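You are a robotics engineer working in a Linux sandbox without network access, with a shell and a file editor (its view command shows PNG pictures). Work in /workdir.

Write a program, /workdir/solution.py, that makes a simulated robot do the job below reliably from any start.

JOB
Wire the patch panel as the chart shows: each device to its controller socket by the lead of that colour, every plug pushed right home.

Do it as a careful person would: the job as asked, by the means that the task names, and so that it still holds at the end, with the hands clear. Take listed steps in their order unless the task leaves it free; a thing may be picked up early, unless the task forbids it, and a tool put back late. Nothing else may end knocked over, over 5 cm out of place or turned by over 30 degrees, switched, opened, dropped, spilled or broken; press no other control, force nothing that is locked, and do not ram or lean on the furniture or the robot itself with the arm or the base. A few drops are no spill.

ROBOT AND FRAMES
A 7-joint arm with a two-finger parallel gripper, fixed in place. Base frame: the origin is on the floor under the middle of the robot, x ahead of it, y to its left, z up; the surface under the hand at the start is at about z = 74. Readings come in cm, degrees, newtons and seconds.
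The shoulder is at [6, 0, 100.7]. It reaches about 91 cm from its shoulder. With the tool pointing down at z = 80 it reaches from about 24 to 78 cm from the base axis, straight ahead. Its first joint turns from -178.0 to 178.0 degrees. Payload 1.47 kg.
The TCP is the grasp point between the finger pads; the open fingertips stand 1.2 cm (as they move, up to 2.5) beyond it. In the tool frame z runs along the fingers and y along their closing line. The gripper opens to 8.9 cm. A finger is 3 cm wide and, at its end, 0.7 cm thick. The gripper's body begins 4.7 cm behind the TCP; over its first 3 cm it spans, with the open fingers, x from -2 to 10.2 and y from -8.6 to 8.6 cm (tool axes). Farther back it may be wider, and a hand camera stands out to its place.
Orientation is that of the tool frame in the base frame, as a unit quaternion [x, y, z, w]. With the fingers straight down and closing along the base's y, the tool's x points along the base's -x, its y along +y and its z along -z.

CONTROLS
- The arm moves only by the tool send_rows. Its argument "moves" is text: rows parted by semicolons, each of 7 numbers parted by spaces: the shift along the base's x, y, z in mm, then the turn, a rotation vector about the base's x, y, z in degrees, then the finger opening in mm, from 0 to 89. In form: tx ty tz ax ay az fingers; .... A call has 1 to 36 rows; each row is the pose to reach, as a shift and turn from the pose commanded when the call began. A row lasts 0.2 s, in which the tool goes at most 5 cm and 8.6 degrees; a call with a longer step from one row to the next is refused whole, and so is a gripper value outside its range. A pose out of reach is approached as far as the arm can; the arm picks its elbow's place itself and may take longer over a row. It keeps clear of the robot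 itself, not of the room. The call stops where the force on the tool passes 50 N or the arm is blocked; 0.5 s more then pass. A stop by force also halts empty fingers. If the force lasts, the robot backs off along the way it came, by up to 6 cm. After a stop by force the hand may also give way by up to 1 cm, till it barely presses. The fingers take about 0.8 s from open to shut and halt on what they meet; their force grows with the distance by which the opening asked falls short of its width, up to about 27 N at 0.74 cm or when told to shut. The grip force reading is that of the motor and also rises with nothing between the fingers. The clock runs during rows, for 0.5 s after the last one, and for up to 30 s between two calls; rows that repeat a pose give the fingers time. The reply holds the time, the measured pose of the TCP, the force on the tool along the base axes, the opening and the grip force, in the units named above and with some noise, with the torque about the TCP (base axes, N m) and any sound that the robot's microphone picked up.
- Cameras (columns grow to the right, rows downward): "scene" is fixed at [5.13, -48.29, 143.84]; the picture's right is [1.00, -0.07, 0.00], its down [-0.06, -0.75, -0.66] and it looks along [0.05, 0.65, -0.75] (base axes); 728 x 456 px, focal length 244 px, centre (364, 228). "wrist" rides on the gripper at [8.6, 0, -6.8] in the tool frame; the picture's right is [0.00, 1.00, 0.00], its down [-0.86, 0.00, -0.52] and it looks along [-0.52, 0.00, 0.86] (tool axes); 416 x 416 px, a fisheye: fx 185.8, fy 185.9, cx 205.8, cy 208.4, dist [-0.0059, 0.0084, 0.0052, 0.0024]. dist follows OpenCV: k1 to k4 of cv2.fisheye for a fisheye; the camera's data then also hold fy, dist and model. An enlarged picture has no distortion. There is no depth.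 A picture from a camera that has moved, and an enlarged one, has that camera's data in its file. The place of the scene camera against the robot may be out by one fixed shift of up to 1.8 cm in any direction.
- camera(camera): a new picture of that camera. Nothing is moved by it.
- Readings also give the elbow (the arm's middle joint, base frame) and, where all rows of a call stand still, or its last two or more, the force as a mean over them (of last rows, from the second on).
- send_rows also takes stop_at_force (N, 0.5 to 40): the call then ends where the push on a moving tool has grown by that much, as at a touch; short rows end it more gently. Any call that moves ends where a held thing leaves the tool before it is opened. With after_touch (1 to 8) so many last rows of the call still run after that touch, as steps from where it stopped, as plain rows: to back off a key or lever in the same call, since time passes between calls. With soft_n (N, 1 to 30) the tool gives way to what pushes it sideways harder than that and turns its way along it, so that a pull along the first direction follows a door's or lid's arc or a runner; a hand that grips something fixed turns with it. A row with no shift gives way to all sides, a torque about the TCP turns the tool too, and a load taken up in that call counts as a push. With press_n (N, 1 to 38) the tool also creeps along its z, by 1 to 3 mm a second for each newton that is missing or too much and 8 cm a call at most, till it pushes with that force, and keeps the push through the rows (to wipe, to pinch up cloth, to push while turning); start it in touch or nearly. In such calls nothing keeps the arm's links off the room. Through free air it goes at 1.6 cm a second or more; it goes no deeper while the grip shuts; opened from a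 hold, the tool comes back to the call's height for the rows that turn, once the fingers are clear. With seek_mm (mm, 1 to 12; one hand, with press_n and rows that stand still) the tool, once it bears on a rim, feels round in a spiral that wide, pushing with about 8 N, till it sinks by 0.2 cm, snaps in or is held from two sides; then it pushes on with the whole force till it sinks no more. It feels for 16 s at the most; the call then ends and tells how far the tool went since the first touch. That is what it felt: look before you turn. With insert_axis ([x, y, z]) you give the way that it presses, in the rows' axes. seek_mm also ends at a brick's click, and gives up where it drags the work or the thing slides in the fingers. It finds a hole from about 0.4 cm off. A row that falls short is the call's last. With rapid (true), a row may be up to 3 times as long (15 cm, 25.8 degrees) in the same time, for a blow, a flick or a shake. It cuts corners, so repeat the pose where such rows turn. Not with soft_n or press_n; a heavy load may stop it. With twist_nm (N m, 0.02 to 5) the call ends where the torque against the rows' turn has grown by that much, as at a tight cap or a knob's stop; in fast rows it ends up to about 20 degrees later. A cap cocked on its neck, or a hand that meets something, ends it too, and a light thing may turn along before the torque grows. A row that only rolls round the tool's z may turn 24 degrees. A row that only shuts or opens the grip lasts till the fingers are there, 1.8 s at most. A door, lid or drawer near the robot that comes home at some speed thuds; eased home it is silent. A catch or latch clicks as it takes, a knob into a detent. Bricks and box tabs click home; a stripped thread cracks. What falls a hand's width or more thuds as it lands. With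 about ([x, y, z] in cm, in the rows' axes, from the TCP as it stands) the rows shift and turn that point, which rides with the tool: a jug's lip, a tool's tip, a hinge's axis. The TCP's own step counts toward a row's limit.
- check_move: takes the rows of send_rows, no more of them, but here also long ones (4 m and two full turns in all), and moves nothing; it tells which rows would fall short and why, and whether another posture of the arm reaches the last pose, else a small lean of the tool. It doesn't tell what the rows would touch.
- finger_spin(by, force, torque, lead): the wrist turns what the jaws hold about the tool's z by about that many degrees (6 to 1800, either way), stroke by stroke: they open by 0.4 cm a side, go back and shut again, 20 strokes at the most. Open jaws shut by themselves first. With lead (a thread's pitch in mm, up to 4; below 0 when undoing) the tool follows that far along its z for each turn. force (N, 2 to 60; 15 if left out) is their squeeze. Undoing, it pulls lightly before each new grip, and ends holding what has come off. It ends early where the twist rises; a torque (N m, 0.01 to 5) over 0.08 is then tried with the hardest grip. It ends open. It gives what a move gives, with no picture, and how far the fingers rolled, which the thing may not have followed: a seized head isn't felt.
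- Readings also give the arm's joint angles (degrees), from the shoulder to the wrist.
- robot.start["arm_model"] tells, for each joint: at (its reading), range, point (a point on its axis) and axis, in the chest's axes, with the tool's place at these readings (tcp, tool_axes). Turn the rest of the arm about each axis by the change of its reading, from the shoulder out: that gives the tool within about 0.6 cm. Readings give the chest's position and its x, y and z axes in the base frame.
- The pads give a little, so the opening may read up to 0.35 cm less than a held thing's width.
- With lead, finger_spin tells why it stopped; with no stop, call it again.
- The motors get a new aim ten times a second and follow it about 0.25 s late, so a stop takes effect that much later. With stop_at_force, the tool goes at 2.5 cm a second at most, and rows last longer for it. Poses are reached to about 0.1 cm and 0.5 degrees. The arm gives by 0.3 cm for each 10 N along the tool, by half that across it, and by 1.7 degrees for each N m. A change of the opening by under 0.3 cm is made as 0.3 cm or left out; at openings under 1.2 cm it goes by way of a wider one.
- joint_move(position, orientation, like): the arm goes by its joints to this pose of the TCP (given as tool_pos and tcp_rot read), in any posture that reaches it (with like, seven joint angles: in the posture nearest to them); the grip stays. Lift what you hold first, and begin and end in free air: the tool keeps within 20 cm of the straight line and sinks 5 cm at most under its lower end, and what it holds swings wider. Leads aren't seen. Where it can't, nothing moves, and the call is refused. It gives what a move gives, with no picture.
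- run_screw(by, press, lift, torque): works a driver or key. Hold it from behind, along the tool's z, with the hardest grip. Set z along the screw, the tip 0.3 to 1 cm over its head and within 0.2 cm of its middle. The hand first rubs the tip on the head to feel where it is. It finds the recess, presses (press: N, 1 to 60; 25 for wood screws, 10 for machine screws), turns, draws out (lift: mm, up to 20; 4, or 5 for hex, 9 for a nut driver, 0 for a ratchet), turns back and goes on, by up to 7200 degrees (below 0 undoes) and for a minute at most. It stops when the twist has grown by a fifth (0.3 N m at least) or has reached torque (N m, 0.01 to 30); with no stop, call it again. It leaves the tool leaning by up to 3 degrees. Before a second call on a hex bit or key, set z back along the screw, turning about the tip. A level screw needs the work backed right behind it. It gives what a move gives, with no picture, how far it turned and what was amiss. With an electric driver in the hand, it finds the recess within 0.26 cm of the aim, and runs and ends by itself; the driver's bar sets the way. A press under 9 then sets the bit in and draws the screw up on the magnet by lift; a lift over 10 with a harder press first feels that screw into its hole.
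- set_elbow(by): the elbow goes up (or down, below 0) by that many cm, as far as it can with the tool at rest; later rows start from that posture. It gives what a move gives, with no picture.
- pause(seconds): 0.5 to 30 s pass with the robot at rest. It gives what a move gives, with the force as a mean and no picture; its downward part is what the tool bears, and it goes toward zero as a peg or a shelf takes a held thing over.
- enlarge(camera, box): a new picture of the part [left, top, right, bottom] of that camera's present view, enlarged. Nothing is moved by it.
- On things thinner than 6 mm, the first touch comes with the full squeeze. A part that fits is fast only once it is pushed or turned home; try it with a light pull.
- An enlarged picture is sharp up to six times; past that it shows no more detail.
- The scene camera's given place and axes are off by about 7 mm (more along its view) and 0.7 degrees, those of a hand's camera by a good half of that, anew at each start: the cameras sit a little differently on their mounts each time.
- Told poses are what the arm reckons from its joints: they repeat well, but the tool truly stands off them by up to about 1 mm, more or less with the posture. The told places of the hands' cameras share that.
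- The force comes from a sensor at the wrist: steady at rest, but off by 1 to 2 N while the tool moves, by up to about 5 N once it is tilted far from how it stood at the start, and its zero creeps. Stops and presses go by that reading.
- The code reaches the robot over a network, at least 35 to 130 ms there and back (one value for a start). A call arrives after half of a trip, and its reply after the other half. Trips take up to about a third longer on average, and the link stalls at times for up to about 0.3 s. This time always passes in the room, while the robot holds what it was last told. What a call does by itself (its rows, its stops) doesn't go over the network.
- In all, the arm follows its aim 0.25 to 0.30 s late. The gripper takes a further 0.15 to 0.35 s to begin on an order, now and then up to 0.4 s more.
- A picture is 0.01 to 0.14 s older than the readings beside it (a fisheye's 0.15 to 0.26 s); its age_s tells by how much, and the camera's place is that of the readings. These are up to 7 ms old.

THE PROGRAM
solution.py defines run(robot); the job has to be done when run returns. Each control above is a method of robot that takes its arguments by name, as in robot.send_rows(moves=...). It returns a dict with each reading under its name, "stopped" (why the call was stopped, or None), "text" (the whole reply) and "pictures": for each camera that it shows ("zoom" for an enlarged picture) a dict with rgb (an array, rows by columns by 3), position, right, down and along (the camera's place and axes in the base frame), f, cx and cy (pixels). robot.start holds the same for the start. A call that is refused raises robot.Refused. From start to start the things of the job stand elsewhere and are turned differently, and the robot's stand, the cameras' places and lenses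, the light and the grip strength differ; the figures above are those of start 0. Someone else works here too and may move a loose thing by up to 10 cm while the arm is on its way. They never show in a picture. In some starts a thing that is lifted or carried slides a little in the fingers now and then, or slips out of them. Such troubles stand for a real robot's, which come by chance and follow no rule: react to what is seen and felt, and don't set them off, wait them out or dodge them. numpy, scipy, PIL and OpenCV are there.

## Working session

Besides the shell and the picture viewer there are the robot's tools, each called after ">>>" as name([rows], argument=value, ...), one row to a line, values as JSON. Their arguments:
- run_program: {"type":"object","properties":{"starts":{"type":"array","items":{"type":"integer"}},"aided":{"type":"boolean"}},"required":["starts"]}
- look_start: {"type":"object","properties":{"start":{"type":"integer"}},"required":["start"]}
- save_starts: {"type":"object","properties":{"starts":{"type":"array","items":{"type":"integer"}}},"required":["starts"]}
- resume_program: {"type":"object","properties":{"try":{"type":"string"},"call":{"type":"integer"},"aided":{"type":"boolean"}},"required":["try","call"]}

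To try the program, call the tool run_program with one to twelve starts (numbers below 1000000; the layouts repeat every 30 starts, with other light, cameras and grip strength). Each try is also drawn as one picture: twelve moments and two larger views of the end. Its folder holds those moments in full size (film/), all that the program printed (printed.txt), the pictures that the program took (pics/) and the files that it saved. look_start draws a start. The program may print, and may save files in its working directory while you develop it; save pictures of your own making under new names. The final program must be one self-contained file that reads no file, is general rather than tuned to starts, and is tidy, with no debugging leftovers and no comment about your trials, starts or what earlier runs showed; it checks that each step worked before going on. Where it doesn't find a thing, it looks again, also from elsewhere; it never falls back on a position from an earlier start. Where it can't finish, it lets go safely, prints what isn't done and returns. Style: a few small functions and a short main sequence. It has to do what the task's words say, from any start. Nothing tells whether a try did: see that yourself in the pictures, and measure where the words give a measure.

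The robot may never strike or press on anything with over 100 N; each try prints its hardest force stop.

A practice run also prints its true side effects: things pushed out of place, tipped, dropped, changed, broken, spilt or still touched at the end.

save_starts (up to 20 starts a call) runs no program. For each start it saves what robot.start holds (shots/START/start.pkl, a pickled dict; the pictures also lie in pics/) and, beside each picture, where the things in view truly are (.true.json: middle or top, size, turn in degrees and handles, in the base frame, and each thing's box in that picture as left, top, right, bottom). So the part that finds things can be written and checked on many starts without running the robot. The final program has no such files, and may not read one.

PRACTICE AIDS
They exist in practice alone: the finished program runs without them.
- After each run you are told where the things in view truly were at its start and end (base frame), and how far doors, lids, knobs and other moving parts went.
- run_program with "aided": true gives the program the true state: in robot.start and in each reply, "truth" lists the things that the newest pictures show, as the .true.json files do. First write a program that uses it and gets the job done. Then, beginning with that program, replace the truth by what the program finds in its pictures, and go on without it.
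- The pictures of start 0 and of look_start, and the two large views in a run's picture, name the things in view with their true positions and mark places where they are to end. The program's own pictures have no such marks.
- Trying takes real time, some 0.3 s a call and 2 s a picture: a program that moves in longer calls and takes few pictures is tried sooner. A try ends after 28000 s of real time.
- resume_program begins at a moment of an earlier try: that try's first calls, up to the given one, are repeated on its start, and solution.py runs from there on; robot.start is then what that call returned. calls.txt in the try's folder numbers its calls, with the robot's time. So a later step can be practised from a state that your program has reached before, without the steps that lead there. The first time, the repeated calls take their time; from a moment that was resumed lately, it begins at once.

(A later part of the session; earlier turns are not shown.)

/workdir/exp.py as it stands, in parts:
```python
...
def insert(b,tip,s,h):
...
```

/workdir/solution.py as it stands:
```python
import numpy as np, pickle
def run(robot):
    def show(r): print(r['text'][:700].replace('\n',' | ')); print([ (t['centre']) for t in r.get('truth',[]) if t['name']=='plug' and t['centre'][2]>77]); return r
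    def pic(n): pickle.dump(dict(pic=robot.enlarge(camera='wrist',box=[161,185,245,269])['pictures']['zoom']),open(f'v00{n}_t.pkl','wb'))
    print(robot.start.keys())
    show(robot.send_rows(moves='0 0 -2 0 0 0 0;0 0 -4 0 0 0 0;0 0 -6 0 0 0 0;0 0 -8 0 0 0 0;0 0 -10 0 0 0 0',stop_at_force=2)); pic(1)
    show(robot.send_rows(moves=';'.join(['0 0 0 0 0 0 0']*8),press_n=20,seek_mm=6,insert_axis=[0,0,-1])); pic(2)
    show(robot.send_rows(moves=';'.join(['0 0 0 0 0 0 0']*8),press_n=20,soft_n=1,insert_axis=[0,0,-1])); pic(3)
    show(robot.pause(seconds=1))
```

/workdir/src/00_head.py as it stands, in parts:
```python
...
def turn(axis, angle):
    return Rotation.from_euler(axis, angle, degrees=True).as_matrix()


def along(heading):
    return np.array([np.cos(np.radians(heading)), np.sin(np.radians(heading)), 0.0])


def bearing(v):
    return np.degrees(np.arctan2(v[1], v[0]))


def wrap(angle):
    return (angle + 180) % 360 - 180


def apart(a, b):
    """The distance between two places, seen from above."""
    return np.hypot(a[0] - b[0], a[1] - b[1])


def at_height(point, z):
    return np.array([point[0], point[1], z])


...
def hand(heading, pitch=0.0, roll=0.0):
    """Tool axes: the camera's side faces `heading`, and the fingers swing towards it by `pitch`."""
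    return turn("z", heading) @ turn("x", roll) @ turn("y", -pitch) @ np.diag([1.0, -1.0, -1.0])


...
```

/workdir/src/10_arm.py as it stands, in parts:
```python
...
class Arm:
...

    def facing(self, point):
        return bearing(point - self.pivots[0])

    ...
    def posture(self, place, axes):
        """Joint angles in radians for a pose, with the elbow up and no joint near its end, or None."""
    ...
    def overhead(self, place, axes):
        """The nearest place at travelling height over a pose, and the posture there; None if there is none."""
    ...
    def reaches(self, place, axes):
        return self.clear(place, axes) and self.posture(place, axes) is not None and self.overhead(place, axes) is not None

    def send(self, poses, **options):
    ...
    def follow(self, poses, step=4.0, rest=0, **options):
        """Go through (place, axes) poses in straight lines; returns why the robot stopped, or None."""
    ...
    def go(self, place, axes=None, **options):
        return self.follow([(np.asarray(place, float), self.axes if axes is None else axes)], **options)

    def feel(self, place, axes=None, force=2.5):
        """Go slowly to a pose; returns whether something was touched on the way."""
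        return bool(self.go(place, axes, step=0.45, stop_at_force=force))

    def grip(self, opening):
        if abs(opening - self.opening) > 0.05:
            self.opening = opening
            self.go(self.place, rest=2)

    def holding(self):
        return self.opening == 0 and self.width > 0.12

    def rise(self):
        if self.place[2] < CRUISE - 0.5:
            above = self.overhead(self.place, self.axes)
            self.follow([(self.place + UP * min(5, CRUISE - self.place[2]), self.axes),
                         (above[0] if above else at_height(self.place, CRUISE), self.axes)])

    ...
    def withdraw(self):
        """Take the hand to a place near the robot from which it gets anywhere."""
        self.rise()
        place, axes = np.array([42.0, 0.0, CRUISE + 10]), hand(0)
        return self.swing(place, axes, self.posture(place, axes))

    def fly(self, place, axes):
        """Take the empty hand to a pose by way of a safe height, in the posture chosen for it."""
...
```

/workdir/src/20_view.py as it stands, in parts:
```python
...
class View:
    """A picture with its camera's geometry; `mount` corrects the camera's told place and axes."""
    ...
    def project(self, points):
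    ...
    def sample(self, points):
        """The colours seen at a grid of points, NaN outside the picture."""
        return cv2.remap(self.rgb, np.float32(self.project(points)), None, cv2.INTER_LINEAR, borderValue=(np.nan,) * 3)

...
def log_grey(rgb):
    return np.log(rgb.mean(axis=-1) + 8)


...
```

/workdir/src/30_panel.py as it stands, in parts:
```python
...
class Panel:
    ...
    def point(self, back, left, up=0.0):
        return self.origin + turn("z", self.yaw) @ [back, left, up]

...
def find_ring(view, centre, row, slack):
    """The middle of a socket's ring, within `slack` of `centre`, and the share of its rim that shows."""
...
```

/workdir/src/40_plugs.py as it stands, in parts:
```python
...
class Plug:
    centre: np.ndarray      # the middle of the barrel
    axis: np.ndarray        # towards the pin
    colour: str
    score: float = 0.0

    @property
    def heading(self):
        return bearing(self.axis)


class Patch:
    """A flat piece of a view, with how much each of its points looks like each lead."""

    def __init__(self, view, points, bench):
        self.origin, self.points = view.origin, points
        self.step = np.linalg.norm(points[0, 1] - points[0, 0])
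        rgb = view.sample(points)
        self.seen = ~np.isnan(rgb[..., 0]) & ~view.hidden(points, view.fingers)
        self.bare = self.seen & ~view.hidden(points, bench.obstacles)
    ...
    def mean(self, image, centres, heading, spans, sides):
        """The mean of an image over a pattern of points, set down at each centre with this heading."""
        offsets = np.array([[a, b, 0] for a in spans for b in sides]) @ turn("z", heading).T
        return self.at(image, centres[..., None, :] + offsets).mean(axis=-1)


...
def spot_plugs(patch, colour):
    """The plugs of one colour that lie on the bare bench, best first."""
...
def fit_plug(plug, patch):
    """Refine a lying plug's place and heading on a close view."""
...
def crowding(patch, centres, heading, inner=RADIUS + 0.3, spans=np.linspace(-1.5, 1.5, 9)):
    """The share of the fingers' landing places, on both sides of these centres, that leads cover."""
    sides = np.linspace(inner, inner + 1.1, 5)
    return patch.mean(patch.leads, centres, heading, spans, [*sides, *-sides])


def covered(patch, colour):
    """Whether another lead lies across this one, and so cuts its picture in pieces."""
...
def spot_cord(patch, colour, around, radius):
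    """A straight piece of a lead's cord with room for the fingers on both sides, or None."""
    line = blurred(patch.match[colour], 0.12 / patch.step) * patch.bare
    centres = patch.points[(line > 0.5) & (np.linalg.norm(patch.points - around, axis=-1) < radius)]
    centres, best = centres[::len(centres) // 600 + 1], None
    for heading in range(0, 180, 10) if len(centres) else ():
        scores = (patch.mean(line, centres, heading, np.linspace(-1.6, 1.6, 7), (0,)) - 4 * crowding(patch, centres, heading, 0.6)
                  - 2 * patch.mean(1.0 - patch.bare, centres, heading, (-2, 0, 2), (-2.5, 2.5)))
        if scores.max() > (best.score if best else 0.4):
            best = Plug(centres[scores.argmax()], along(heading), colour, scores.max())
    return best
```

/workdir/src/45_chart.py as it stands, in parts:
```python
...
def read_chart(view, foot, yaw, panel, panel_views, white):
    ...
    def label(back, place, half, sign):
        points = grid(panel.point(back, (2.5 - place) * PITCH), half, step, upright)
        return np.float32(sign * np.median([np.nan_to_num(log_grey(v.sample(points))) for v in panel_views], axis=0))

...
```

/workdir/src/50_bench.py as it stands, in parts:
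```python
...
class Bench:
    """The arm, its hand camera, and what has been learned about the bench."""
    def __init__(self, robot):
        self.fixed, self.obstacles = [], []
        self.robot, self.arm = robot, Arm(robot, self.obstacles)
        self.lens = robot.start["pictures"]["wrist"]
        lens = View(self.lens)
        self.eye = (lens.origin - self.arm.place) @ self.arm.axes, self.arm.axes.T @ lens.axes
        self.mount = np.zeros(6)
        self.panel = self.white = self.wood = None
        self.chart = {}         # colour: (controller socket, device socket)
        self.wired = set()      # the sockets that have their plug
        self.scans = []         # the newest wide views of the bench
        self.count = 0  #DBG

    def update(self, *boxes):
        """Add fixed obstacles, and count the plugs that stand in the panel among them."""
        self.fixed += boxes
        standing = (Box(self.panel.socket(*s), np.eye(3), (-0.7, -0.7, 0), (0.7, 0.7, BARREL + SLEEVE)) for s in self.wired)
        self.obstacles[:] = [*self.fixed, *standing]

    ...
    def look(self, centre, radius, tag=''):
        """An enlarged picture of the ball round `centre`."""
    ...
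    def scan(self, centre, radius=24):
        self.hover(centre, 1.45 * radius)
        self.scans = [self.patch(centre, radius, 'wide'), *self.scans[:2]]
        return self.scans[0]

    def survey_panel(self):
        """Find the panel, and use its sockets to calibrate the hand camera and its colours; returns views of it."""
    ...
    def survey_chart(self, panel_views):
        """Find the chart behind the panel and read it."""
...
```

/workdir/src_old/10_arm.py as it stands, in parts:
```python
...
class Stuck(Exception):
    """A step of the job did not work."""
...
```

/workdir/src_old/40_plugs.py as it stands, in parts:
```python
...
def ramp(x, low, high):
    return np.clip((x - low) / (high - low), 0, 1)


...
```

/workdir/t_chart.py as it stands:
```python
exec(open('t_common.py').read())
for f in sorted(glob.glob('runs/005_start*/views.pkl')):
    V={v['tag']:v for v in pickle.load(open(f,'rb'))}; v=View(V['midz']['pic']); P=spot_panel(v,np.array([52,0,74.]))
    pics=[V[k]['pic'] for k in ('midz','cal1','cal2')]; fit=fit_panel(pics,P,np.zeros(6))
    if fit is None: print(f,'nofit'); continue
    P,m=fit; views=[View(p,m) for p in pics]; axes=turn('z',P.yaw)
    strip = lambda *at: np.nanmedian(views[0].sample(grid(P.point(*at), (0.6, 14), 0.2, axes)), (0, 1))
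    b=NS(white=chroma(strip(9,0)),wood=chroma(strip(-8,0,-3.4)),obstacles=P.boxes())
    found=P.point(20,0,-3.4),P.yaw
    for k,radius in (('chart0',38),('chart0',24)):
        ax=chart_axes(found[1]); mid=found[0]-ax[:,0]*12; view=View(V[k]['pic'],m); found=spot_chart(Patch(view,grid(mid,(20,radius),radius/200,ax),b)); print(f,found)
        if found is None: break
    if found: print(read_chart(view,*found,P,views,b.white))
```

```bash
cd /workdir && python - <<'E'
s=open('src/45_chart.py').read()
s=s.replace("np.float32(sign * np.median([np.nan_to_num(log_grey(v.sample(points))) for v in panel_views], axis=0))","np.float32(sign * np.ma.median(np.ma.masked_invalid([log_grey(v.sample(points)) for v in panel_views]), 0))")
open('src/45_chart.py','w').write(s)
s=open('src/10_arm.py').read()
s=s.replace("step=0.45, stop_at_force=force","step=0.3, stop_at_force=force")
s=s.replace('''    def grip(self''','''    def press(self, force, **options):
        """Push straight down; returns whether a plug was heard to snap home."""
        self.send([(self.place, self.axes)] * 8, press_n=force, insert_axis=[0, 0, -1], **options)
        return "snap" in str(self.reply.get("heard"))

    def grip(self''')
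s=s.replace('''    def facing(self''','''    @property
    def heading(self):
        return bearing(np.cross(UP, self.axes[:, 1]))

    def facing(self''')
open('src/10_arm.py','w').write(s)
E
python t_chart.py | grep '^chart'
cat > src/60_lay.py <<'E'
# ---------------------------------------------------------------- laying leads out

HANG = TABLE + 36.5                         # a lead that is held this high hangs clear of the others
TILTS = sorted(itertools.product((0, -12, 12, -24, 24, -34, 34), (0, -10, 10)), key=lambda t: abs(t[0]) + 1.5 * abs(t[1]))


def find_again(bench, thing, radius):
    """Take a closer look at a plug or a piece of cord; returns it with the picture."""
    patch = bench.patch(thing.centre, radius, 'close')
    if isinstance(thing, Cord):
        found = spot_cord(patch, thing.colour, thing.centre, radius / 2)
    else:
        found = min(spot_plugs(patch, thing.colour), key=lambda plug: apart(plug.centre, thing.centre), default=None)
        found = found and fit_plug(found, patch)
    log('again', thing, '->', found)  #DBG
    if found is None:
        raise Stuck(f"the {thing.colour} lead is not where it was")
    return found, patch


def pinch_pose(point, heading, pitch, roll):
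    """The pose in which the fingertips stand on the bench on both sides of something that lies at `point`."""
    axes = hand(heading, pitch, roll)
    drop = np.abs(axes[2]) @ [FINGER_HALF, OPEN / 2 + 0.7, FINGER_TIP]
    middle = point + along(heading) * np.sign(pitch) * ramp(abs(pitch), 12, 30)
    return middle + axes[:, 2] * (TABLE + drop - middle[2]) / axes[2, 2], axes


def pinch_angles(arm, thing, swing=0):
    """The hand's heading, pitch and roll for taking a thing from above and then turning it by `swing`, or None."""
    wrist = lambda heading: wrap(arm.facing(thing.centre) - heading)
    headings = sorted((thing.heading, thing.heading + 180), key=lambda h: max(abs(wrist(h)), abs(wrist(h) - swing)))
    for heading, (pitch, roll) in itertools.product(headings, TILTS):
        if abs(wrist(heading)) < 160 and arm.reaches(*pinch_pose(thing.centre, heading, pitch, roll)):
            return heading, pitch, roll
    return None


def pinch(bench, thing, swing):
    """Take a lying plug or piece of cord from above; returns it as it lay, and the hand's pitch."""
    arm, angles = bench.arm, pinch_angles(bench.arm, thing, swing)
    if angles is None:
        raise Stuck(f"the {thing.colour} lead is out of reach")
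    heading, pitch, roll = angles
    arm.grip(1.4 if isinstance(thing, Cord) else OPEN - 0.3)
    for move, height, radius in ((arm.fly, 10, 7), (arm.go, 3.2, 4)):
        place, axes = pinch_pose(thing.centre, heading, pitch, roll)
        move(place - axes[:, 2] * height, axes)
        thing, patch = find_again(bench, thing, radius)
        heading += wrap(2 * (thing.heading - heading)) / 2
    shifts = np.array([0] if isinstance(thing, Cord) else [0, 0.5, -0.5, 1.0, -1.0, 1.5])
    points = thing.centre + shifts[:, None] * thing.axis
    crowded = crowding(patch, points, thing.heading)
    log('pinch', angles, crowded)  #DBG
    place, axes = pinch_pose(points[np.argmin(crowded + 0.02 * np.abs(shifts))], heading, pitch, roll)
    if not arm.clear(place, axes, 0.1):
        raise Stuck(f"there is no room for the hand at the {thing.colour} lead")
    arm.go(place - axes[:, 2] * 2.2, axes)
    arm.feel(place + axes[:, 2] * 0.4)
    log('pinch touch', arm.place - place)  #DBG
    if arm.place[2] > place[2] + 0.7:
        raise Stuck(f"the fingers found no room beside the {thing.colour} lead")
    arm.go(arm.place + UP * 0.08)
    arm.grip(0)
    if not 0.12 < arm.width < 2 * RADIUS + 0.25:
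        arm.grip(OPEN)
        raise Stuck(f"the fingers did not get the {thing.colour} lead alone")
    return thing, pitch


def level_pose(centre, heading):
    """The pose for taking a lying plug by the rear of its barrel, so that the fingers stay over the panel later."""
    axes = hand(heading, LEVEL)
    corner = at_height(centre, TABLE) - along(heading) * 0.5
    return corner - axes @ [-FINGER_HALF, 0, FINGER_TIP], axes


def level_heading(arm, centre, heading, skews=(0, -6, 6, -12, 12)):
    """A heading close to this one at which the level hand gets to a plug, or None."""
    for skew in skews:
        pose = level_pose(centre, heading + skew)
        joints = arm.posture(*pose) if arm.clear(*pose, 0.5) else None
        if joints is not None and joints[5] > 0.5 and abs(joints[4]) < 2 and arm.overhead(*pose) is not None:
            return wrap(heading + skew)
    return None


def free_place(bench, thing):
    """A place in front of the panel and a heading, at which a plug will lie well for the level hand."""
    panel, anchor, options = bench.panel, bench.anchor(thing.colour), []
    others = [(patch, patch.others(thing.colour)) for patch in bench.scans]

    def clutter(point):
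        return max((patch.mean(image, point, 0, *[np.arange(-4, 4.1, 0.25)] * 2) for patch, image in others), default=0)

    for back, left, side in itertools.product((10, 13, 16), range(-36, 37, 3), (-1, 1)):
        spot = at_height(panel.point(PANEL_FRONT - back, left), TABLE + RADIUS)
        if anchor is None:
            heading, tail = side * 112, spot - along(side * 90) * 32
            cost = 25 * clutter(tail) + apart(tail, thing.centre) / 30 + abs(side * left - 6) / 8
        elif side * (spot - anchor)[1] > 0 and TETHER - 7 < apart(spot, anchor) < TETHER:
            heading = side * np.clip(abs(bearing(spot - anchor)) - 10, 100, 125)
            cost = apart(spot, thing.centre) / 20 + (TETHER - apart(spot, anchor)) / 8
        else:
            continue
        options.append((cost + 80 * clutter(spot) + abs(back - 13) / 12 + bench.chance(), spot, heading))
    options.sort(key=lambda option: option[0])
    for slack in (20, 8):
        for cost, spot, heading in options[:25]:
            if all(level_heading(bench.arm, spot, heading + change, (0,)) is not None for change in (-slack, slack)):
                log('place', spot, heading, cost, slack)  #DBG
                return spot, heading
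    return options[0][1:]


def within_tether(point, anchor):
    """The nearest place to `point` to which a lead reaches from its plugged-in end."""
    if anchor is None or apart(point, anchor) < TETHER - 2:
        return point
    return at_height(anchor + (point - anchor) * (TETHER - 2) / apart(point, anchor), point[2])


def put_down(arm, way, spot, axes):
    """Carry what is held through some poses and set it on the bench; returns whether it was held to the end."""
    stopped = arm.follow([*way, (at_height(spot, TABLE + 7), axes)], step=3.2)
    if stopped is None:
        arm.feel(at_height(spot, TABLE + 2))
    held = stopped is None and arm.holding()
    if stopped is None or not arm.holding():
        arm.grip(OPEN)
    return held


def lay_out(bench, thing):
    """Move a lead, by a plug or its cord, to the free bench before the panel; returns the plug that lies there."""
    arm, anchor = bench.arm, bench.anchor(thing.colour)
    spot, heading = free_place(bench, thing)
    orbit = 0 if anchor is None else bearing(spot - anchor) % 360 - bearing(thing.centre - anchor) % 360
    needed = lambda lying: orbit + wrap(heading - lying.heading - orbit)
    travel = arm.facing(spot) - arm.facing(thing.centre)
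    thing, pitch = pinch(bench, thing, needed(thing) - travel)
    wrist = wrap(arm.facing(thing.centre) - arm.heading) + travel
    swing = wrist - np.clip(wrist - needed(thing), -155, 155)
    if anchor is None:
        stops = [at_height(spot - along(np.sign(heading) * 90) * span, HANG) for span in (30, 22)]
    else:
        stops = [within_tether(np.array([spot[0], y, TABLE + 11]), anchor) for y in (thing.centre[1], spot[1])]
    way = [(within_tether(arm.place - arm.axes[:, 2] * 7, anchor), arm.axes)]
    way += [(stop, hand(arm.heading + swing * share, pitch)) for stop, share in zip(stops, (0.5, 1))]
    if not put_down(arm, way, spot, way[-1][1]):
        raise Stuck(f"the {thing.colour} lead did not stay in the hand")
    arm.go(arm.place + UP * 10, rest=1)
    laid = find_again(bench, Plug(spot, along(heading), thing.colour), 7)
    log('laid', swing, wrap(laid[0].heading - heading), apart(laid[0].centre, spot))  #DBG
    return laid


E
cat > src/65_plug_in.py <<'E'
# ---------------------------------------------------------------- plugging in

def ready(bench, plug, patch):
    """The heading at which the level hand can take a plug just where it lies, or None."""
    crowded = crowding(patch, plug.centre, plug.heading, RADIUS + 0.35, np.linspace(-2.0, 0.6, 9))
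    heading = level_heading(bench.arm, plug.centre, plug.heading) if crowded < 0.08 else None
    log('ready', plug, crowded, heading)  #DBG
    return heading


def take_level(bench, plug, heading):
    """Take a lying plug, straight and by the right part, with the level hand; returns its tip in the tool frame."""
    arm = bench.arm
    arm.grip(OPEN)
    place, axes = level_pose(plug.centre, heading)
    arm.fly(place + UP * 3.5, axes)
    for _ in range(3):
        plug, patch = find_again(bench, plug, 4.5)
        heading = ready(bench, plug, patch)
        if heading is None:
            break
        place, axes = level_pose(plug.centre, heading)
        arm.go(place + UP * 2, axes)
        arm.feel(place - UP * 0.3)
        log('level touch', arm.place - place)  #DBG
        if arm.place[2] < place[2] + 0.2:
            arm.go(at_height(place, arm.place[2] + 0.06), axes)
            arm.grip(0)
            held = fit_plug(Plug(plug.centre, along(heading), plug.colour), bench.patch(plug.centre, 3.3, 'held'))
            ahead, aside, _ = (held.centre - plug.centre) @ turn("z", heading)
            log('held', arm.width, ahead, aside, wrap(held.heading - heading), held.score)  #DBG
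            if abs(arm.width - 2 * RADIUS) < 0.1 and abs(ahead) < 0.35 and abs(wrap(held.heading - heading)) < 6:
                return (held.centre + along(heading) * (BARREL / 2 + PIN) - arm.place) @ arm.axes
            arm.grip(OPEN)
        arm.go(arm.place + UP * 3.5, rest=1)
    raise Stuck(f"the {plug.colour} plug could not be taken straight")


def stand_up(bench, colour, socket, tip):
    """Lift the held plug, turn its pin down and bring it over its socket."""
    arm, anchor, target = bench.arm, bench.anchor(colour), bench.panel.socket(*socket)
    side = np.sign(arm.heading)
    upright = hand(side * 130, LEVEL - 90)
    lifted = within_tether(arm.place + UP * 10, anchor)
    halfway = at_height((lifted + bench.panel.socket(0, socket[1]) - [12, 0, 0]) / 2, TABLE + 15)
    over = lambda height: (target + UP * height - upright @ tip, upright)
    way = [(lifted, arm.axes), (halfway, hand(side * 100, 15)), over(8.5), over(4.5)]
    if arm.follow(way, step=3.2) or not arm.holding():
        raise Stuck(f"the {colour} plug did not get to its socket")


def wipe(arm, target, tip):
    """Circle the pin outwards round a socket, to push away a cord that lies over it."""
    axes = arm.axes
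    ring = [target + along(angle) * min(0.6 + angle / 300, 1.8) - axes @ tip for angle in range(0, 721, 40)]
    arm.go(ring[0] + UP * 0.9)
    arm.feel(ring[0] - UP * 0.5, force=2)
    arm.follow([(at_height(point, arm.place[2]), axes) for point in ring], press_n=2, insert_axis=[0, 0, -1])
    arm.follow([(ring[-1] + UP * 0.9, axes), (target + UP * 0.9 - axes @ tip, axes)])


def seat(bench, socket, tip, wiping):
    """Feel the held plug into its socket; returns whether it snapped home, and how deep the pin went."""
    arm, target = bench.arm, bench.panel.socket(*socket)
    arm.feel(target + UP * 1.0 - arm.axes @ tip, force=4)
    ring, share = find_ring(bench.look(target + UP, 3.0, 'near'), target, socket[0], 0.5)
    log('ring', socket, ring - target, share)  #DBG
    target = ring if share > 0.6 else target
    if wiping or share < 0.9:
        wipe(arm, target, tip)
        bench.look(target + UP, 3.0, 'wiped')  #DBG
    else:
        arm.go(target + UP * 0.8 - arm.axes @ tip)
    if not (arm.feel(target - UP * 1.2 - arm.axes @ tip, force=2) and arm.holding()):
        return False, 0
    log('first touch', arm.place + arm.axes @ tip - target)  #DBG
    snapped = arm.press(20, seek_mm=6)
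    log('SEAT', socket, snapped, arm.place + arm.axes @ tip - target, 'corner', (arm.place + arm.axes @ [1.5, 0, 2.5] - target)[2], arm.reply['stopped'])  #DBG
    return snapped, (target - arm.place - arm.axes @ tip)[2]


def fingertips_over(bench, socket, height):
    return bench.panel.socket(*socket) + UP * (height + FINGER_TIP)


def ease_off(arm):
    arm.go(arm.place + UP * 0.035 * max(arm.reply["force"][2], 0))


def press_shoulder(bench, socket):
    """Push a plug that stands in its socket by the rear of its barrel; returns whether it is then home."""
    arm = bench.arm
    arm.grip(OPEN)
    arm.go(fingertips_over(bench, socket, BARREL + PIN + 0.2), hand(arm.heading))
    arm.grip(0.9)
    touched = arm.feel(fingertips_over(bench, socket, BARREL - 0.5))
    snapped = touched and arm.press(24)
    height = (arm.place - fingertips_over(bench, socket, 0))[2]
    log('SHOULDER', socket, touched, snapped, height)  #DBG
    arm.go(fingertips_over(bench, socket, BARREL + PIN + 0.2))
    arm.grip(OPEN)
    return snapped or (touched and abs(height - BARREL) < 0.2)


def pull_out(bench, socket):
    """From just over a standing plug, take it and draw it out; returns its tip in the tool frame."""
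    arm = bench.arm
    arm.feel(fingertips_over(bench, socket, 1.1), force=5)
    arm.grip(0)
    bench.wired.discard(socket)
    bench.update()
    tip = (bench.panel.socket(*socket) - UP * (PIN - 0.3) - arm.place) @ arm.axes
    arm.go(arm.place + UP * 2.6, step=0.4)
    log('PULLED', socket, arm.width)  #DBG
    if not arm.holding():
        raise Stuck("a plug could not be drawn out")
    return tip


def leave_panel(arm):
    """Let go and back away, without taking a cord along."""
    ease_off(arm)
    arm.grip(OPEN)
    start, back = arm.place - arm.axes[:, 2] * 3.5, -along(arm.heading)
    for aside in (0, 2.5, 5, -3):
        clear = start + back * aside
        if not arm.follow([(clear, arm.axes), (at_height(clear, CRUISE), arm.axes)], step=0.5, stop_at_force=3.5):
            return
        log('SNAG', aside, arm.place - start)  #DBG


def plug_in(bench, colour, socket, tip):
    """Put the held plug into its socket and push it home."""
    arm = bench.arm
    stand_up(bench, colour, socket, tip)
    for attempt in range(3):
        home, depth = seat(bench, socket, tip, wiping=attempt > 0)
        if not home and depth > 0.55:
            ease_off(arm)
            home = press_shoulder(bench, socket)
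            if not home:
                tip = pull_out(bench, socket)
                continue
        if home:
            bench.wired.add(socket)
            bench.update()
            return leave_panel(arm)
        if not arm.holding():
            break
        arm.go(arm.place + UP * 2)
    raise Stuck(f"the {colour} plug did not go home")


E
cat > src/70_main.py <<'E'
# ---------------------------------------------------------------- the job

def zones(panel):
    """Places to look at: before the panel, left and right of it, and then farther out."""
    left = panel.origin[1]
    near = [panel.point(-14, 0), (55, (left + 72) / 2), (55, (left - 72) / 2)]
    return [at_height(point, TABLE) for point in (*near, (38, 38), (38, -38), (66, 45), (66, -45), panel.point(5, 0))]


def effort(bench, patch, plug):
    """How unpromising it is to go on with this plug now."""
    crowded = min(crowding(patch, plug.centre + np.outer([0, 0.8, -0.8], plug.axis), plug.heading))
    draped = np.sum(patch.match[plug.colour] * ~patch.bare) * patch.step ** 2
    distance = apart(plug.centre, bench.panel.point(-16, 0))
    failed = sum(apart(plug.centre, place) < 2 for place in bench.failed_at)
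    log('  effort', plug, crowded, covered(patch, plug.colour), draped, distance, failed)  #DBG
    return 12 * crowded + 2 * covered(patch, plug.colour) + 3 * (1 - plug.score) + distance / 20 + 3 * failed


def choose_plug(bench, colours):
    """The loose plug of these colours that is best to go on with, and its picture; failing that a piece of cord."""
    anchor, places, options = bench.anchor(colours[0]), zones(bench.panel), []
    if anchor is not None:
        places = sorted(places[:3], key=lambda place: apart(place, anchor))
        places.insert(0, anchor + [-12, np.clip((bench.tail - anchor)[1], -14, 14), 0])
    patches = []
    for place in places:
        patches.append(bench.scan(place))
        options += [(effort(bench, patches[-1], plug), plug, patches[-1]) for colour in colours
                    for plug in spot_plugs(patches[-1], colour) if anchor is None or apart(plug.centre, anchor) < TETHER + 14]
        options.sort(key=lambda option: option[0])
        if options and options[0][0] < 6 and (anchor is not None or len(patches) >= 3):
            break
    for cost, plug, patch in options:
        if cost < 8 and pinch_angles(bench.arm, plug):
            return plug, patch
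    for patch, colour in itertools.product(patches, colours):
        cord = spot_cord(patch, colour, patch.points.mean(axis=(0, 1)), 30)
        if cord and (anchor is None or apart(cord.centre, anchor) > 14) and pinch_angles(bench.arm, cord):
            return cord, patch
    raise Stuck("no plug could be found to take")


def wire_one(bench):
    """Put one more plug home: the mate of the last one, or else the first of another lead."""
    counts = {colour: sum(socket in bench.wired for socket in sockets) for colour, sockets in bench.chart.items()}
    colours = [colour for colour in counts if counts[colour] == 1][:1] or [colour for colour in counts if counts[colour] == 0]
    plug, patch = choose_plug(bench, colours)
    bench.busy = colour = plug.colour
    bench.failed_at.append(plug.centre)
    socket = next(socket for socket in bench.chart[colour] if socket not in bench.wired)
    log('PLUG', plug, socket)  #DBG
    heading = ready(bench, plug, patch) if counts[colour] and not isinstance(plug, Cord) else None
    for _ in range(3):
        if heading is None:
            plug, patch = lay_out(bench, plug)
            heading = ready(bench, plug, patch)
    if heading is None:
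        raise Stuck(f"the {colour} plug would not lie well")
    bench.tail = plug.centre - along(heading) * 30
    plug_in(bench, colour, socket, take_level(bench, plug, heading))
    bench.failed_at.pop()


def let_go(bench):
    """Lay what the hand still holds on the bench before the panel, and take the hand up."""
    arm = bench.arm
    if arm.holding():
        anchor = bench.anchor(bench.busy)
        spot = within_tether(bench.panel.point(PANEL_FRONT - 15, (arm.place - bench.panel.origin)[1] / 2), anchor)
        height, axes = HANG if anchor is None else TABLE + 17, hand(np.clip(arm.heading, -120, 120))
        arm.feel(within_tether(at_height(arm.place, max(arm.place[2], TABLE + 17)), anchor), force=8)
        put_down(arm, [(at_height(spot, height), axes)], spot, axes)
    arm.grip(OPEN)
    arm.rise()


def start_lead_again(bench, colour):
    """Draw a lead's one plugged-in end out and lay the lead out afresh."""
    socket = next(socket for socket in bench.chart[colour] if socket in bench.wired)
    bench.busy = colour
    bench.arm.grip(OPEN)
    bench.wired.discard(socket)
    bench.update()
    bench.arm.fly(fingertips_over(bench, socket, 7), hand(90))
    pull_out(bench, socket)
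    let_go(bench)


def run(robot):
    bench = Bench(robot)
    try:
        bench.survey_chart(bench.survey_panel())
        for _ in range(30):
            if len(bench.wired) == len(SOCKETS):
                break
            try:
                wire_one(bench)
                bench.setbacks = 0
                debug_scene(bench, 'ok')  #DBG
            except Stuck as trouble:
                log('STUCK', trouble)  #DBG
                debug_scene(bench, 'fail')  #DBG
                bench.setbacks += 1
                try:
                    let_go(bench)
                    half = [colour for colour in bench.chart if sum(s in bench.wired for s in bench.chart[colour]) == 1]
                    if half and bench.setbacks % 3 == 0:
                        start_lead_again(bench, half[0])
                except Stuck as trouble:
                    log('STUCK2', trouble)  #DBG
                    let_go(bench)
            if bench.arm.reply['clock'] > 1300: break  #DBG
        debug_end(bench)  #DBG
        bench.arm.withdraw()
    except Stuck as trouble:
        print("Stopped:", trouble)
    print('wired', len(bench.wired))  #DBG
E
cat > src/90_debug.py <<'E'
def debug_scene(b,tag):  #DBG
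    v=View(b.robot.start['pictures']['scene']); c=b.panel.point(-5,0,2); uv=v.project(c); r=v.focal[0]*32/np.linalg.norm(c-v.origin)  #DBG
    rep=b.robot.enlarge(camera='scene',box=[int(max(0,uv[0]-r)),int(max(0,uv[1]-r*.75)),int(min(728,uv[0]+r)),int(min(456,uv[1]+r*.75))]); b.count+=1  #DBG
    pickle.dump(dict(pic=rep['pictures']['zoom']),open(f'v{b.count:03d}_s{tag}.pkl','wb'))  #DBG
    log('scene',b.count,tag,[t['centre'] for t in rep.get('truth',[]) if t['name']=='plug' and t['centre'][2]>77])  #DBG
def debug_end(b):  #DBG
    for h,p,at in ((0,15,(-6,0,20)),(-90,30,(0,12,14)),(90,30,(0,-12,14)),(-40,50,(-10,10,13)),(40,50,(-10,-10,13))):  #DBG
        try: b.arm.fly(b.panel.point(*at),hand(h,p)); b.look(b.panel.point(3.5,0,1),16,'end')  #DBG
        except Stuck as e: log('end view',e)  #DBG
E
python - <<'E'
s=open('/workdir/src/40_plugs.py').read()
s=s.replace('''class Patch:''','''class Cord(Plug):
    """A straight piece of a lead's cord."""


class Patch:''').replace("best = Plug(centres[scores.argmax()]","best = Cord(centres[scores.argmax()]")
open('/workdir/src/40_plugs.py','w').write(s)
s=open('/workdir/src/50_bench.py').read()
s=s.replace('''        self.count = 0  #DBG
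''','''        self.busy = None        # the colour of the lead in hand
        self.tail = None        # about where the mate of the last plug was left
        self.failed_at = []     # places at which taking a plug led to nothing
        self.setbacks = 0       # how many tries in a row have failed
        self.random = np.random.default_rng(0)
        self.count = 0  #DBG

    def chance(self):
        """A random cost that grows with the setbacks, so that a failed choice is not made again and again."""
        return self.random.random() * (0.3 + self.setbacks)
''')
open('/workdir/src/50_bench.py','w').write(s)
E
cat > build.sh <<'E'
#!/bin/bash
# build.sh [rel]
cd /workdir
if [ "$1" = rel ]; then cat src/*.py | grep -v '#DBG$' | sed 's/#REL //' | sed -E "s/, tag=''//; s/, tag\)/)/; s/, '(close|wide|find|cal|chart|held|near)'\)/)/" > solution.py
else cat src/*.py > solution.py; fi
python -m py_compile solution.py && python -m pyflakes solution.py 2>/dev/null | grep -v 'imported but'; wc -l solution.py
E
chmod +x build.sh; ./build.sh; grep -n 'robot.Refused\|Refused' -r start0 2>/dev/null | head -2
```

```text
chart [array([1, 2, 0, 5, 3, 4]), array([0, 1, 2, 3, 4, 5]), array([0, 5, 3, 1, 2, 4])] [0.838649570941925, 0.9241287708282471, 0.8912777244805292] [0.12239277362823486, 0.3041747212409973, 0.4261630381918742]
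chart [array([1, 2, 0, 5, 3, 4]), array([0, 1, 2, 3, 4, 5]), array([0, 5, 3, 1, 2, 4])] [0.8400840163230896, 0.8595906496047974, 0.9394667072895586] [0.09756064414978027, 0.20718860626220703, 0.44144945455933193]
chart [array([1, 2, 0, 5, 3, 4]), array([0, 1, 2, 3, 4, 5]), array([0, 5, 3, 1, 2, 4])] [0.8672361969947815, 0.8935537338256836, 0.882897608490166] [0.05700182914733887, 0.2783026099205017, 0.43302211438388705]
chart [array([1, 2, 0, 5, 3, 4]), array([0, 1, 2, 3, 4, 5]), array([0, 5, 3, 1, 2, 4])] [0.8538578152656555, 0.9021282196044922, 0.9096783822798689] [0.04481929540634155, 0.37572020292282104, 0.48025343372142804]
chart [array([1, 2, 0, 5, 3, 4]), array([0, 1, 2, 3, 4, 5]), array([0, 5, 3, 1, 2, 4])] [0.8771600723266602, 0.9249783754348755, 0.903973456328796] [0.14674293994903564, 0.3210553526878357, 0.4319652327662311]
chart [array([1, 2, 0, 5, 3, 4]), array([0, 1, 2, 3, 4, 5]), array([0, 5, 3, 1, 2, 4])] [0.9010060429573059, 0.9097524285316467, 0.8761051556220923] [0.15908855199813843, 0.4114646911621094, 0.45242631165684677]
1213 solution.py
```

```bash
cd /workdir && cat build.sh && wc -l src/*.py && cat src/00_head.py src/10_arm.py
```

```text
#!/bin/bash
# build.sh [rel]
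cd /workdir
if [ "$1" = rel ]; then cat src/*.py | grep -v '#DBG$' | sed 's/#REL //' | sed -E "s/, tag=''//; s/, tag\)/)/; s/, '(close|wide|find|cal|chart|held|near)'\)/)/" > solution.py
else cat src/*.py > solution.py; fi
python -m py_compile solution.py && python -m pyflakes solution.py 2>/dev/null | grep -v 'imported but'; wc -l solution.py
  120 src/00_head.py
  157 src/10_arm.py
   53 src/20_view.py
   88 src/30_panel.py
  164 src/40_plugs.py
   79 src/45_chart.py
  115 src/50_bench.py
  157 src/60_lay.py
  153 src/65_plug_in.py
  118 src/70_main.py
    9 src/90_debug.py
 1213 total
"""Wire the patch panel as its chart shows.

The plugs lie flat and the sockets face up.  Each lead is therefore laid out in front of the panel, and
each of its plugs is taken there with the hand nearly level, stood upright and pushed home.
Lengths are in cm and angles in degrees, in the base frame.
"""
import itertools
from collections import Counter
from dataclasses import dataclass

import cv2
import numpy as np
from scipy import ndimage
from scipy.optimize import least_squares, linear_sum_assignment
from scipy.spatial.transform import Rotation

TABLE = 74.0                                # height of the bench
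CRUISE = 94.0                               # the empty hand travels this high, over plugs and cords
UP = np.array([0.0, 0.0, 1.0])
PITCH, ROW_GAP, PANEL_HEIGHT = 4.8, 7.0, 3.4
PANEL_FRONT, PANEL_BACK, PANEL_HALF = -4.9, 15.1, 16.1      # edges, from the controller row's middle
RING = 0.925                                # radius of the ring printed round a socket
BARREL, RADIUS, PIN, SLEEVE = 2.8, 0.65, 1.4, 0.9           # a plug: pin, barrel, then the cord's sleeve
TETHER = 31.0                               # how far a plug may be taken from its plugged-in mate
FINGER_TIP, FINGER_HALF = 2.5, 1.5          # the shut fingers' end, beyond the TCP and to each side
LEVEL = 62.0                                # the hand's pitch for taking a lying plug so that it can be stood up
OPEN = 2.4                                  # the jaws' opening round a plug


class Stuck(Exception):
    """A step of the job did not work."""


# ---------------------------------------------------------------- geometry

def unit(v):
    return np.asarray(v, float) / np.linalg.norm(v)


def turn(axis, angle):
    return Rotation.from_euler(axis, angle, degrees=True).as_matrix()


def along(heading):
    return np.array([np.cos(np.radians(heading)), np.sin(np.radians(heading)), 0.0])


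def bearing(v):
    return np.degrees(np.arctan2(v[1], v[0]))


def wrap(angle):
    return (angle + 180) % 360 - 180


def apart(a, b):
    """The distance between two places, seen from above."""
    return np.hypot(a[0] - b[0], a[1] - b[1])


def at_height(point, z):
    return np.array([point[0], point[1], z])


def ramp(x, low, high):
    return np.clip((x - low) / (high - low), 0, 1)


def hand(heading, pitch=0.0, roll=0.0):
    """Tool axes: the camera's side faces `heading`, and the fingers swing towards it by `pitch`."""
    return turn("z", heading) @ turn("x", roll) @ turn("y", -pitch) @ np.diag([1.0, -1.0, -1.0])


def grid(centre, half, step, axes=np.eye(3)):
    """Points of a plane round `centre`: rows run along the first of the axes, columns along the second."""
    rows, columns = (np.arange(-round(h / step), round(h / step) + 1) * step for h in np.broadcast_to(half, 2))
    return centre + rows[:, None, None] * axes[:, 0] + columns[None, :, None] * axes[:, 1]


@dataclass
class Box:
    origin: np.ndarray
    axes: np.ndarray
    low: tuple
    high: tuple

    def holds(self, points, margin):
        local = (points - self.origin) @ self.axes
        return np.all((local > np.subtract(self.low, margin)) & (local < np.add(self.high, margin)), axis=-1)

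    def hides(self, eye, points):
        """Whether the lines of sight from `eye` to `points` pass through the box."""
        start, rays = (eye - self.origin) @ self.axes, (points - eye) @ self.axes + 1e-9
        first, second = (self.low - start) / rays, (self.high - start) / rays
        enter, leave = np.minimum(first, second).max(axis=-1), np.maximum(first, second).min(axis=-1)
        return (enter < leave) & (leave > 0) & (enter < 1.05)


def finger_shapes(opening):
    """Opposite corners, in the tool frame, of boxes that make up the fingers and the palm."""
    shapes, reach = [((-2.4, -5.2, -15), (2.4, 5.2, -4.6))], FINGER_TIP - 1.3 * (opening / 8.9) ** 2
    for side in (-1, 1):
        for width, end in ((0.75, reach), (1.4, reach - 0.9), (2.2, reach - 3.9), (5.0, reach - 5.4)):
            low, high = sorted(side * (opening / 2 + y) for y in (-0.05, width))
            shapes.append(((-1.55, low, -6), (1.55, high, end)))
    return shapes


HAND_SHAPES = [*finger_shapes(OPEN), ((7.5, -1.4, -10), (10.9, 1.4, -6.6)), ((-5.6, -1.6, -12), (-2, 1.6, -8.2)),
               ((-4, -5, -30), (4, 5, -14))]
HAND = np.array([point for low, high in HAND_SHAPES for point in itertools.product(
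    *(np.linspace(a, b, int((b - a) / 1.8) + 2) for a, b in zip(low, high)))])


import pickle, time, os  #DBG
np.set_printoptions(precision=2, suppress=True, linewidth=200, legacy='1.25')  #DBG
def log(*a):  #DBG
    line = ' '.join(str(np.round(float(x), 2)) if isinstance(x, (float, np.floating)) else f'<{x.colour} {x.centre} {bearing(x.axis):.0f} {x.score:.2f}>' if hasattr(x, 'axis') else str(x) for x in a)  #DBG
    if os.environ.get('ECHO'): print(line)  #DBG
    elif 'ECHO' not in os.environ: open('log.txt', 'a').write(line + '\n')  #DBG
# ---------------------------------------------------------------- the arm

class Arm:
    """The robot's moves in absolute poses, and a model of its joints to choose postures with."""

    def __init__(self, robot, obstacles):
        self.robot, self.obstacles = robot, obstacles
        self.note(robot.start)
        self.opening = min(self.width, 8.9)
        model, chest = robot.start["arm_model"], np.array(robot.start["chest axes"]).T
        self.home = np.radians(model["at"]), self.place, self.axes
        self.limits = np.radians(model["range"]).T
        self.pivots = np.array(model["point"]) @ chest.T + robot.start["chest position"]
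        self.hinges = np.array([unit(chest @ axis) for axis in model["axis"]])

    def note(self, reply):
        self.reply, self.width = reply, reply["gripper_width"]
        self.place = np.array(reply["tool_pos"], float)
        self.axes = Rotation.from_quat(reply["tcp_rot"]).as_matrix()
        log('   .', reply['clock'], self.place, reply['force'], self.width, reply['gripper_force'], np.round(reply['joint angles']).astype(int), (reply['stopped'] or '')[11:70], reply.get('heard') or '')  #DBG
        return reply

    @property
    def heading(self):
        return bearing(np.cross(UP, self.axes[:, 1]))

    def facing(self, point):
        return bearing(point - self.pivots[0])

    def forward(self, joints):
        """The tool's place and axes, and each joint's pivot and hinge."""
        rotation, shift, pivots, hinges = np.eye(3), np.zeros(3), [], []
        steps = Rotation.from_rotvec(self.hinges * (joints - self.home[0])[:, None]).as_matrix()
        for step, pivot, hinge in zip(steps, self.pivots, self.hinges):
            pivots.append(rotation @ pivot + shift)
            hinges.append(rotation @ hinge)
            shift, rotation = shift + rotation @ (pivot - step @ pivot), rotation @ step
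        return rotation @ self.home[1] + shift, rotation @ self.home[2], np.array(pivots), np.array(hinges)

    def posture(self, place, axes):
        """Joint angles in radians for a pose, with the elbow up and no joint near its end, or None."""
        low, high = self.limits
        roll = wrap(self.facing(place) - bearing(np.cross(UP, axes[:, 1])))
        joints = np.clip(np.radians([self.facing(place), 15, 0, 100, 0, 65, roll]), low + 0.2, high - 0.2)
        for count in range(70):
            tcp, tool, pivots, hinges = self.forward(joints)
            error = np.r_[(place - tcp) / 30, Rotation.from_matrix(axes @ tool.T).as_rotvec()]
            jacobian = np.vstack([np.cross(hinges, tcp - pivots).T / 30, hinges.T])
            inverse = jacobian.T @ np.linalg.inv(jacobian @ jacobian.T + 1e-3 * np.eye(6))
            wish = np.maximum(low + 0.4 - joints, 0) - np.maximum(joints - high + 0.4, 0)
            wish[2] -= 0.4 * joints[2]
            change = inverse @ error + (wish - inverse @ jacobian @ wish) * (count < 40)
            joints = np.clip(joints + change / max(1, np.abs(change).max() / 0.4), low + 0.1, high - 0.1)
            if np.abs(change).max() < 3e-4:
                break
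        return joints if np.linalg.norm(error) < 3e-3 and abs(joints[2]) < 1.1 and joints[3] > 0.55 else None

    def clear(self, place, axes, margin=0.3):
        points = place + HAND @ axes.T
        return not any(box.holds(points, margin).any() for box in self.obstacles)

    def overhead(self, place, axes):
        """The nearest place at travelling height over a pose, and the posture there; None if there is none."""
        for back in (0, 4, 8, 12):
            above = at_height(place, max(place[2], CRUISE)) - along(self.facing(place)) * back
            joints = self.posture(above, axes) if self.clear(above, axes, 2) else None
            if joints is not None:
                return above, joints
        return None

    def reaches(self, place, axes):
        return self.clear(place, axes) and self.posture(place, axes) is not None and self.overhead(place, axes) is not None

    def send(self, poses, **options):
        moves = [[*10 * (place - self.place), *Rotation.from_matrix(axes @ self.axes.T).as_rotvec(degrees=True),
                  10 * self.opening] for place, axes in poses]
        text = "; ".join(" ".join(f"{value:.2f}" for value in move) for move in moves)
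        try:
            return self.note(self.robot.send_rows(moves=text, **options))["stopped"]
        except self.robot.Refused as refusal:
            log('REFUSED', refusal)  #DBG
            self.swing(self.place + UP, self.axes, np.radians(self.reply["joint angles"]))
            raise Stuck("a move was refused") from refusal

    def follow(self, poses, step=4.0, rest=0, **options):
        """Go through (place, axes) poses in straight lines; returns why the robot stopped, or None."""
        rows, (place, axes) = [], (self.place, self.axes)
        for goal, goal_axes in poses:
            twist = Rotation.from_matrix(goal_axes @ axes.T).as_rotvec()
            count = int(max(np.linalg.norm(goal - place) / step, np.degrees(np.linalg.norm(twist)) / 8)) + 1
            for share in np.arange(1, count + 1) / count:
                rows.append((place + (goal - place) * share, Rotation.from_rotvec(twist * share).as_matrix() @ axes))
            place, axes = goal, goal_axes
        rows += rows[-1:] * rest
        for first in range(0, len(rows), 20):
            if self.send(rows[first:first + 20], **options):
                return self.reply["stopped"]
        return None

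    def go(self, place, axes=None, **options):
        return self.follow([(np.asarray(place, float), self.axes if axes is None else axes)], **options)

    def feel(self, place, axes=None, force=2.5):
        """Go slowly to a pose; returns whether something was touched on the way."""
        return bool(self.go(place, axes, step=0.3, stop_at_force=force))

    def press(self, force, **options):
        """Push straight down; returns whether a plug was heard to snap home."""
        self.send([(self.place, self.axes)] * 8, press_n=force, insert_axis=[0, 0, -1], **options)
        return "snap" in str(self.reply.get("heard"))

    def grip(self, opening):
        if abs(opening - self.opening) > 0.05:
            self.opening = opening
            self.go(self.place, rest=2)

    def holding(self):
        return self.opening == 0 and self.width > 0.12

    def rise(self):
        if self.place[2] < CRUISE - 0.5:
            above = self.overhead(self.place, self.axes)
            self.follow([(self.place + UP * min(5, CRUISE - self.place[2]), self.axes),
                         (above[0] if above else at_height(self.place, CRUISE), self.axes)])

    def swing(self, place, axes, joints):
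        """Go to a pose by the joints; returns whether the robot did."""
        try:
            self.note(self.robot.joint_move(position=place.tolist(), like=np.degrees(joints).tolist(),
                                            orientation=Rotation.from_matrix(axes).as_quat().tolist()))
        except self.robot.Refused as refusal:  #DBG
            log('REFUSED', refusal)  #DBG
        #REL except self.robot.Refused:
            return False
        return np.linalg.norm(self.place - place) < 1

    def withdraw(self):
        """Take the hand to a place near the robot from which it gets anywhere."""
        self.rise()
        place, axes = np.array([42.0, 0.0, CRUISE + 10]), hand(0)
        return self.swing(place, axes, self.posture(place, axes))

    def fly(self, place, axes):
        """Take the empty hand to a pose by way of a safe height, in the posture chosen for it."""
        goal = self.overhead(place, axes)
        if goal is None:
            raise Stuck("a place is out of reach")
        self.rise()
        above, joints = goal
        way = np.linspace(np.radians(self.reply["joint angles"]), joints, 12)[1:-1]
        if not (all(self.clear(*self.forward(on)[:2], 3) for on in way) and self.swing(above, axes, joints)):
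            if not (self.withdraw() and self.swing(above, axes, joints)):
                raise Stuck("the arm found no way to a place")
        if self.follow([(at_height(place, max(place[2], CRUISE - 8)), axes), (place, axes)], rest=1):
            raise Stuck("the arm was stopped on its way")
```

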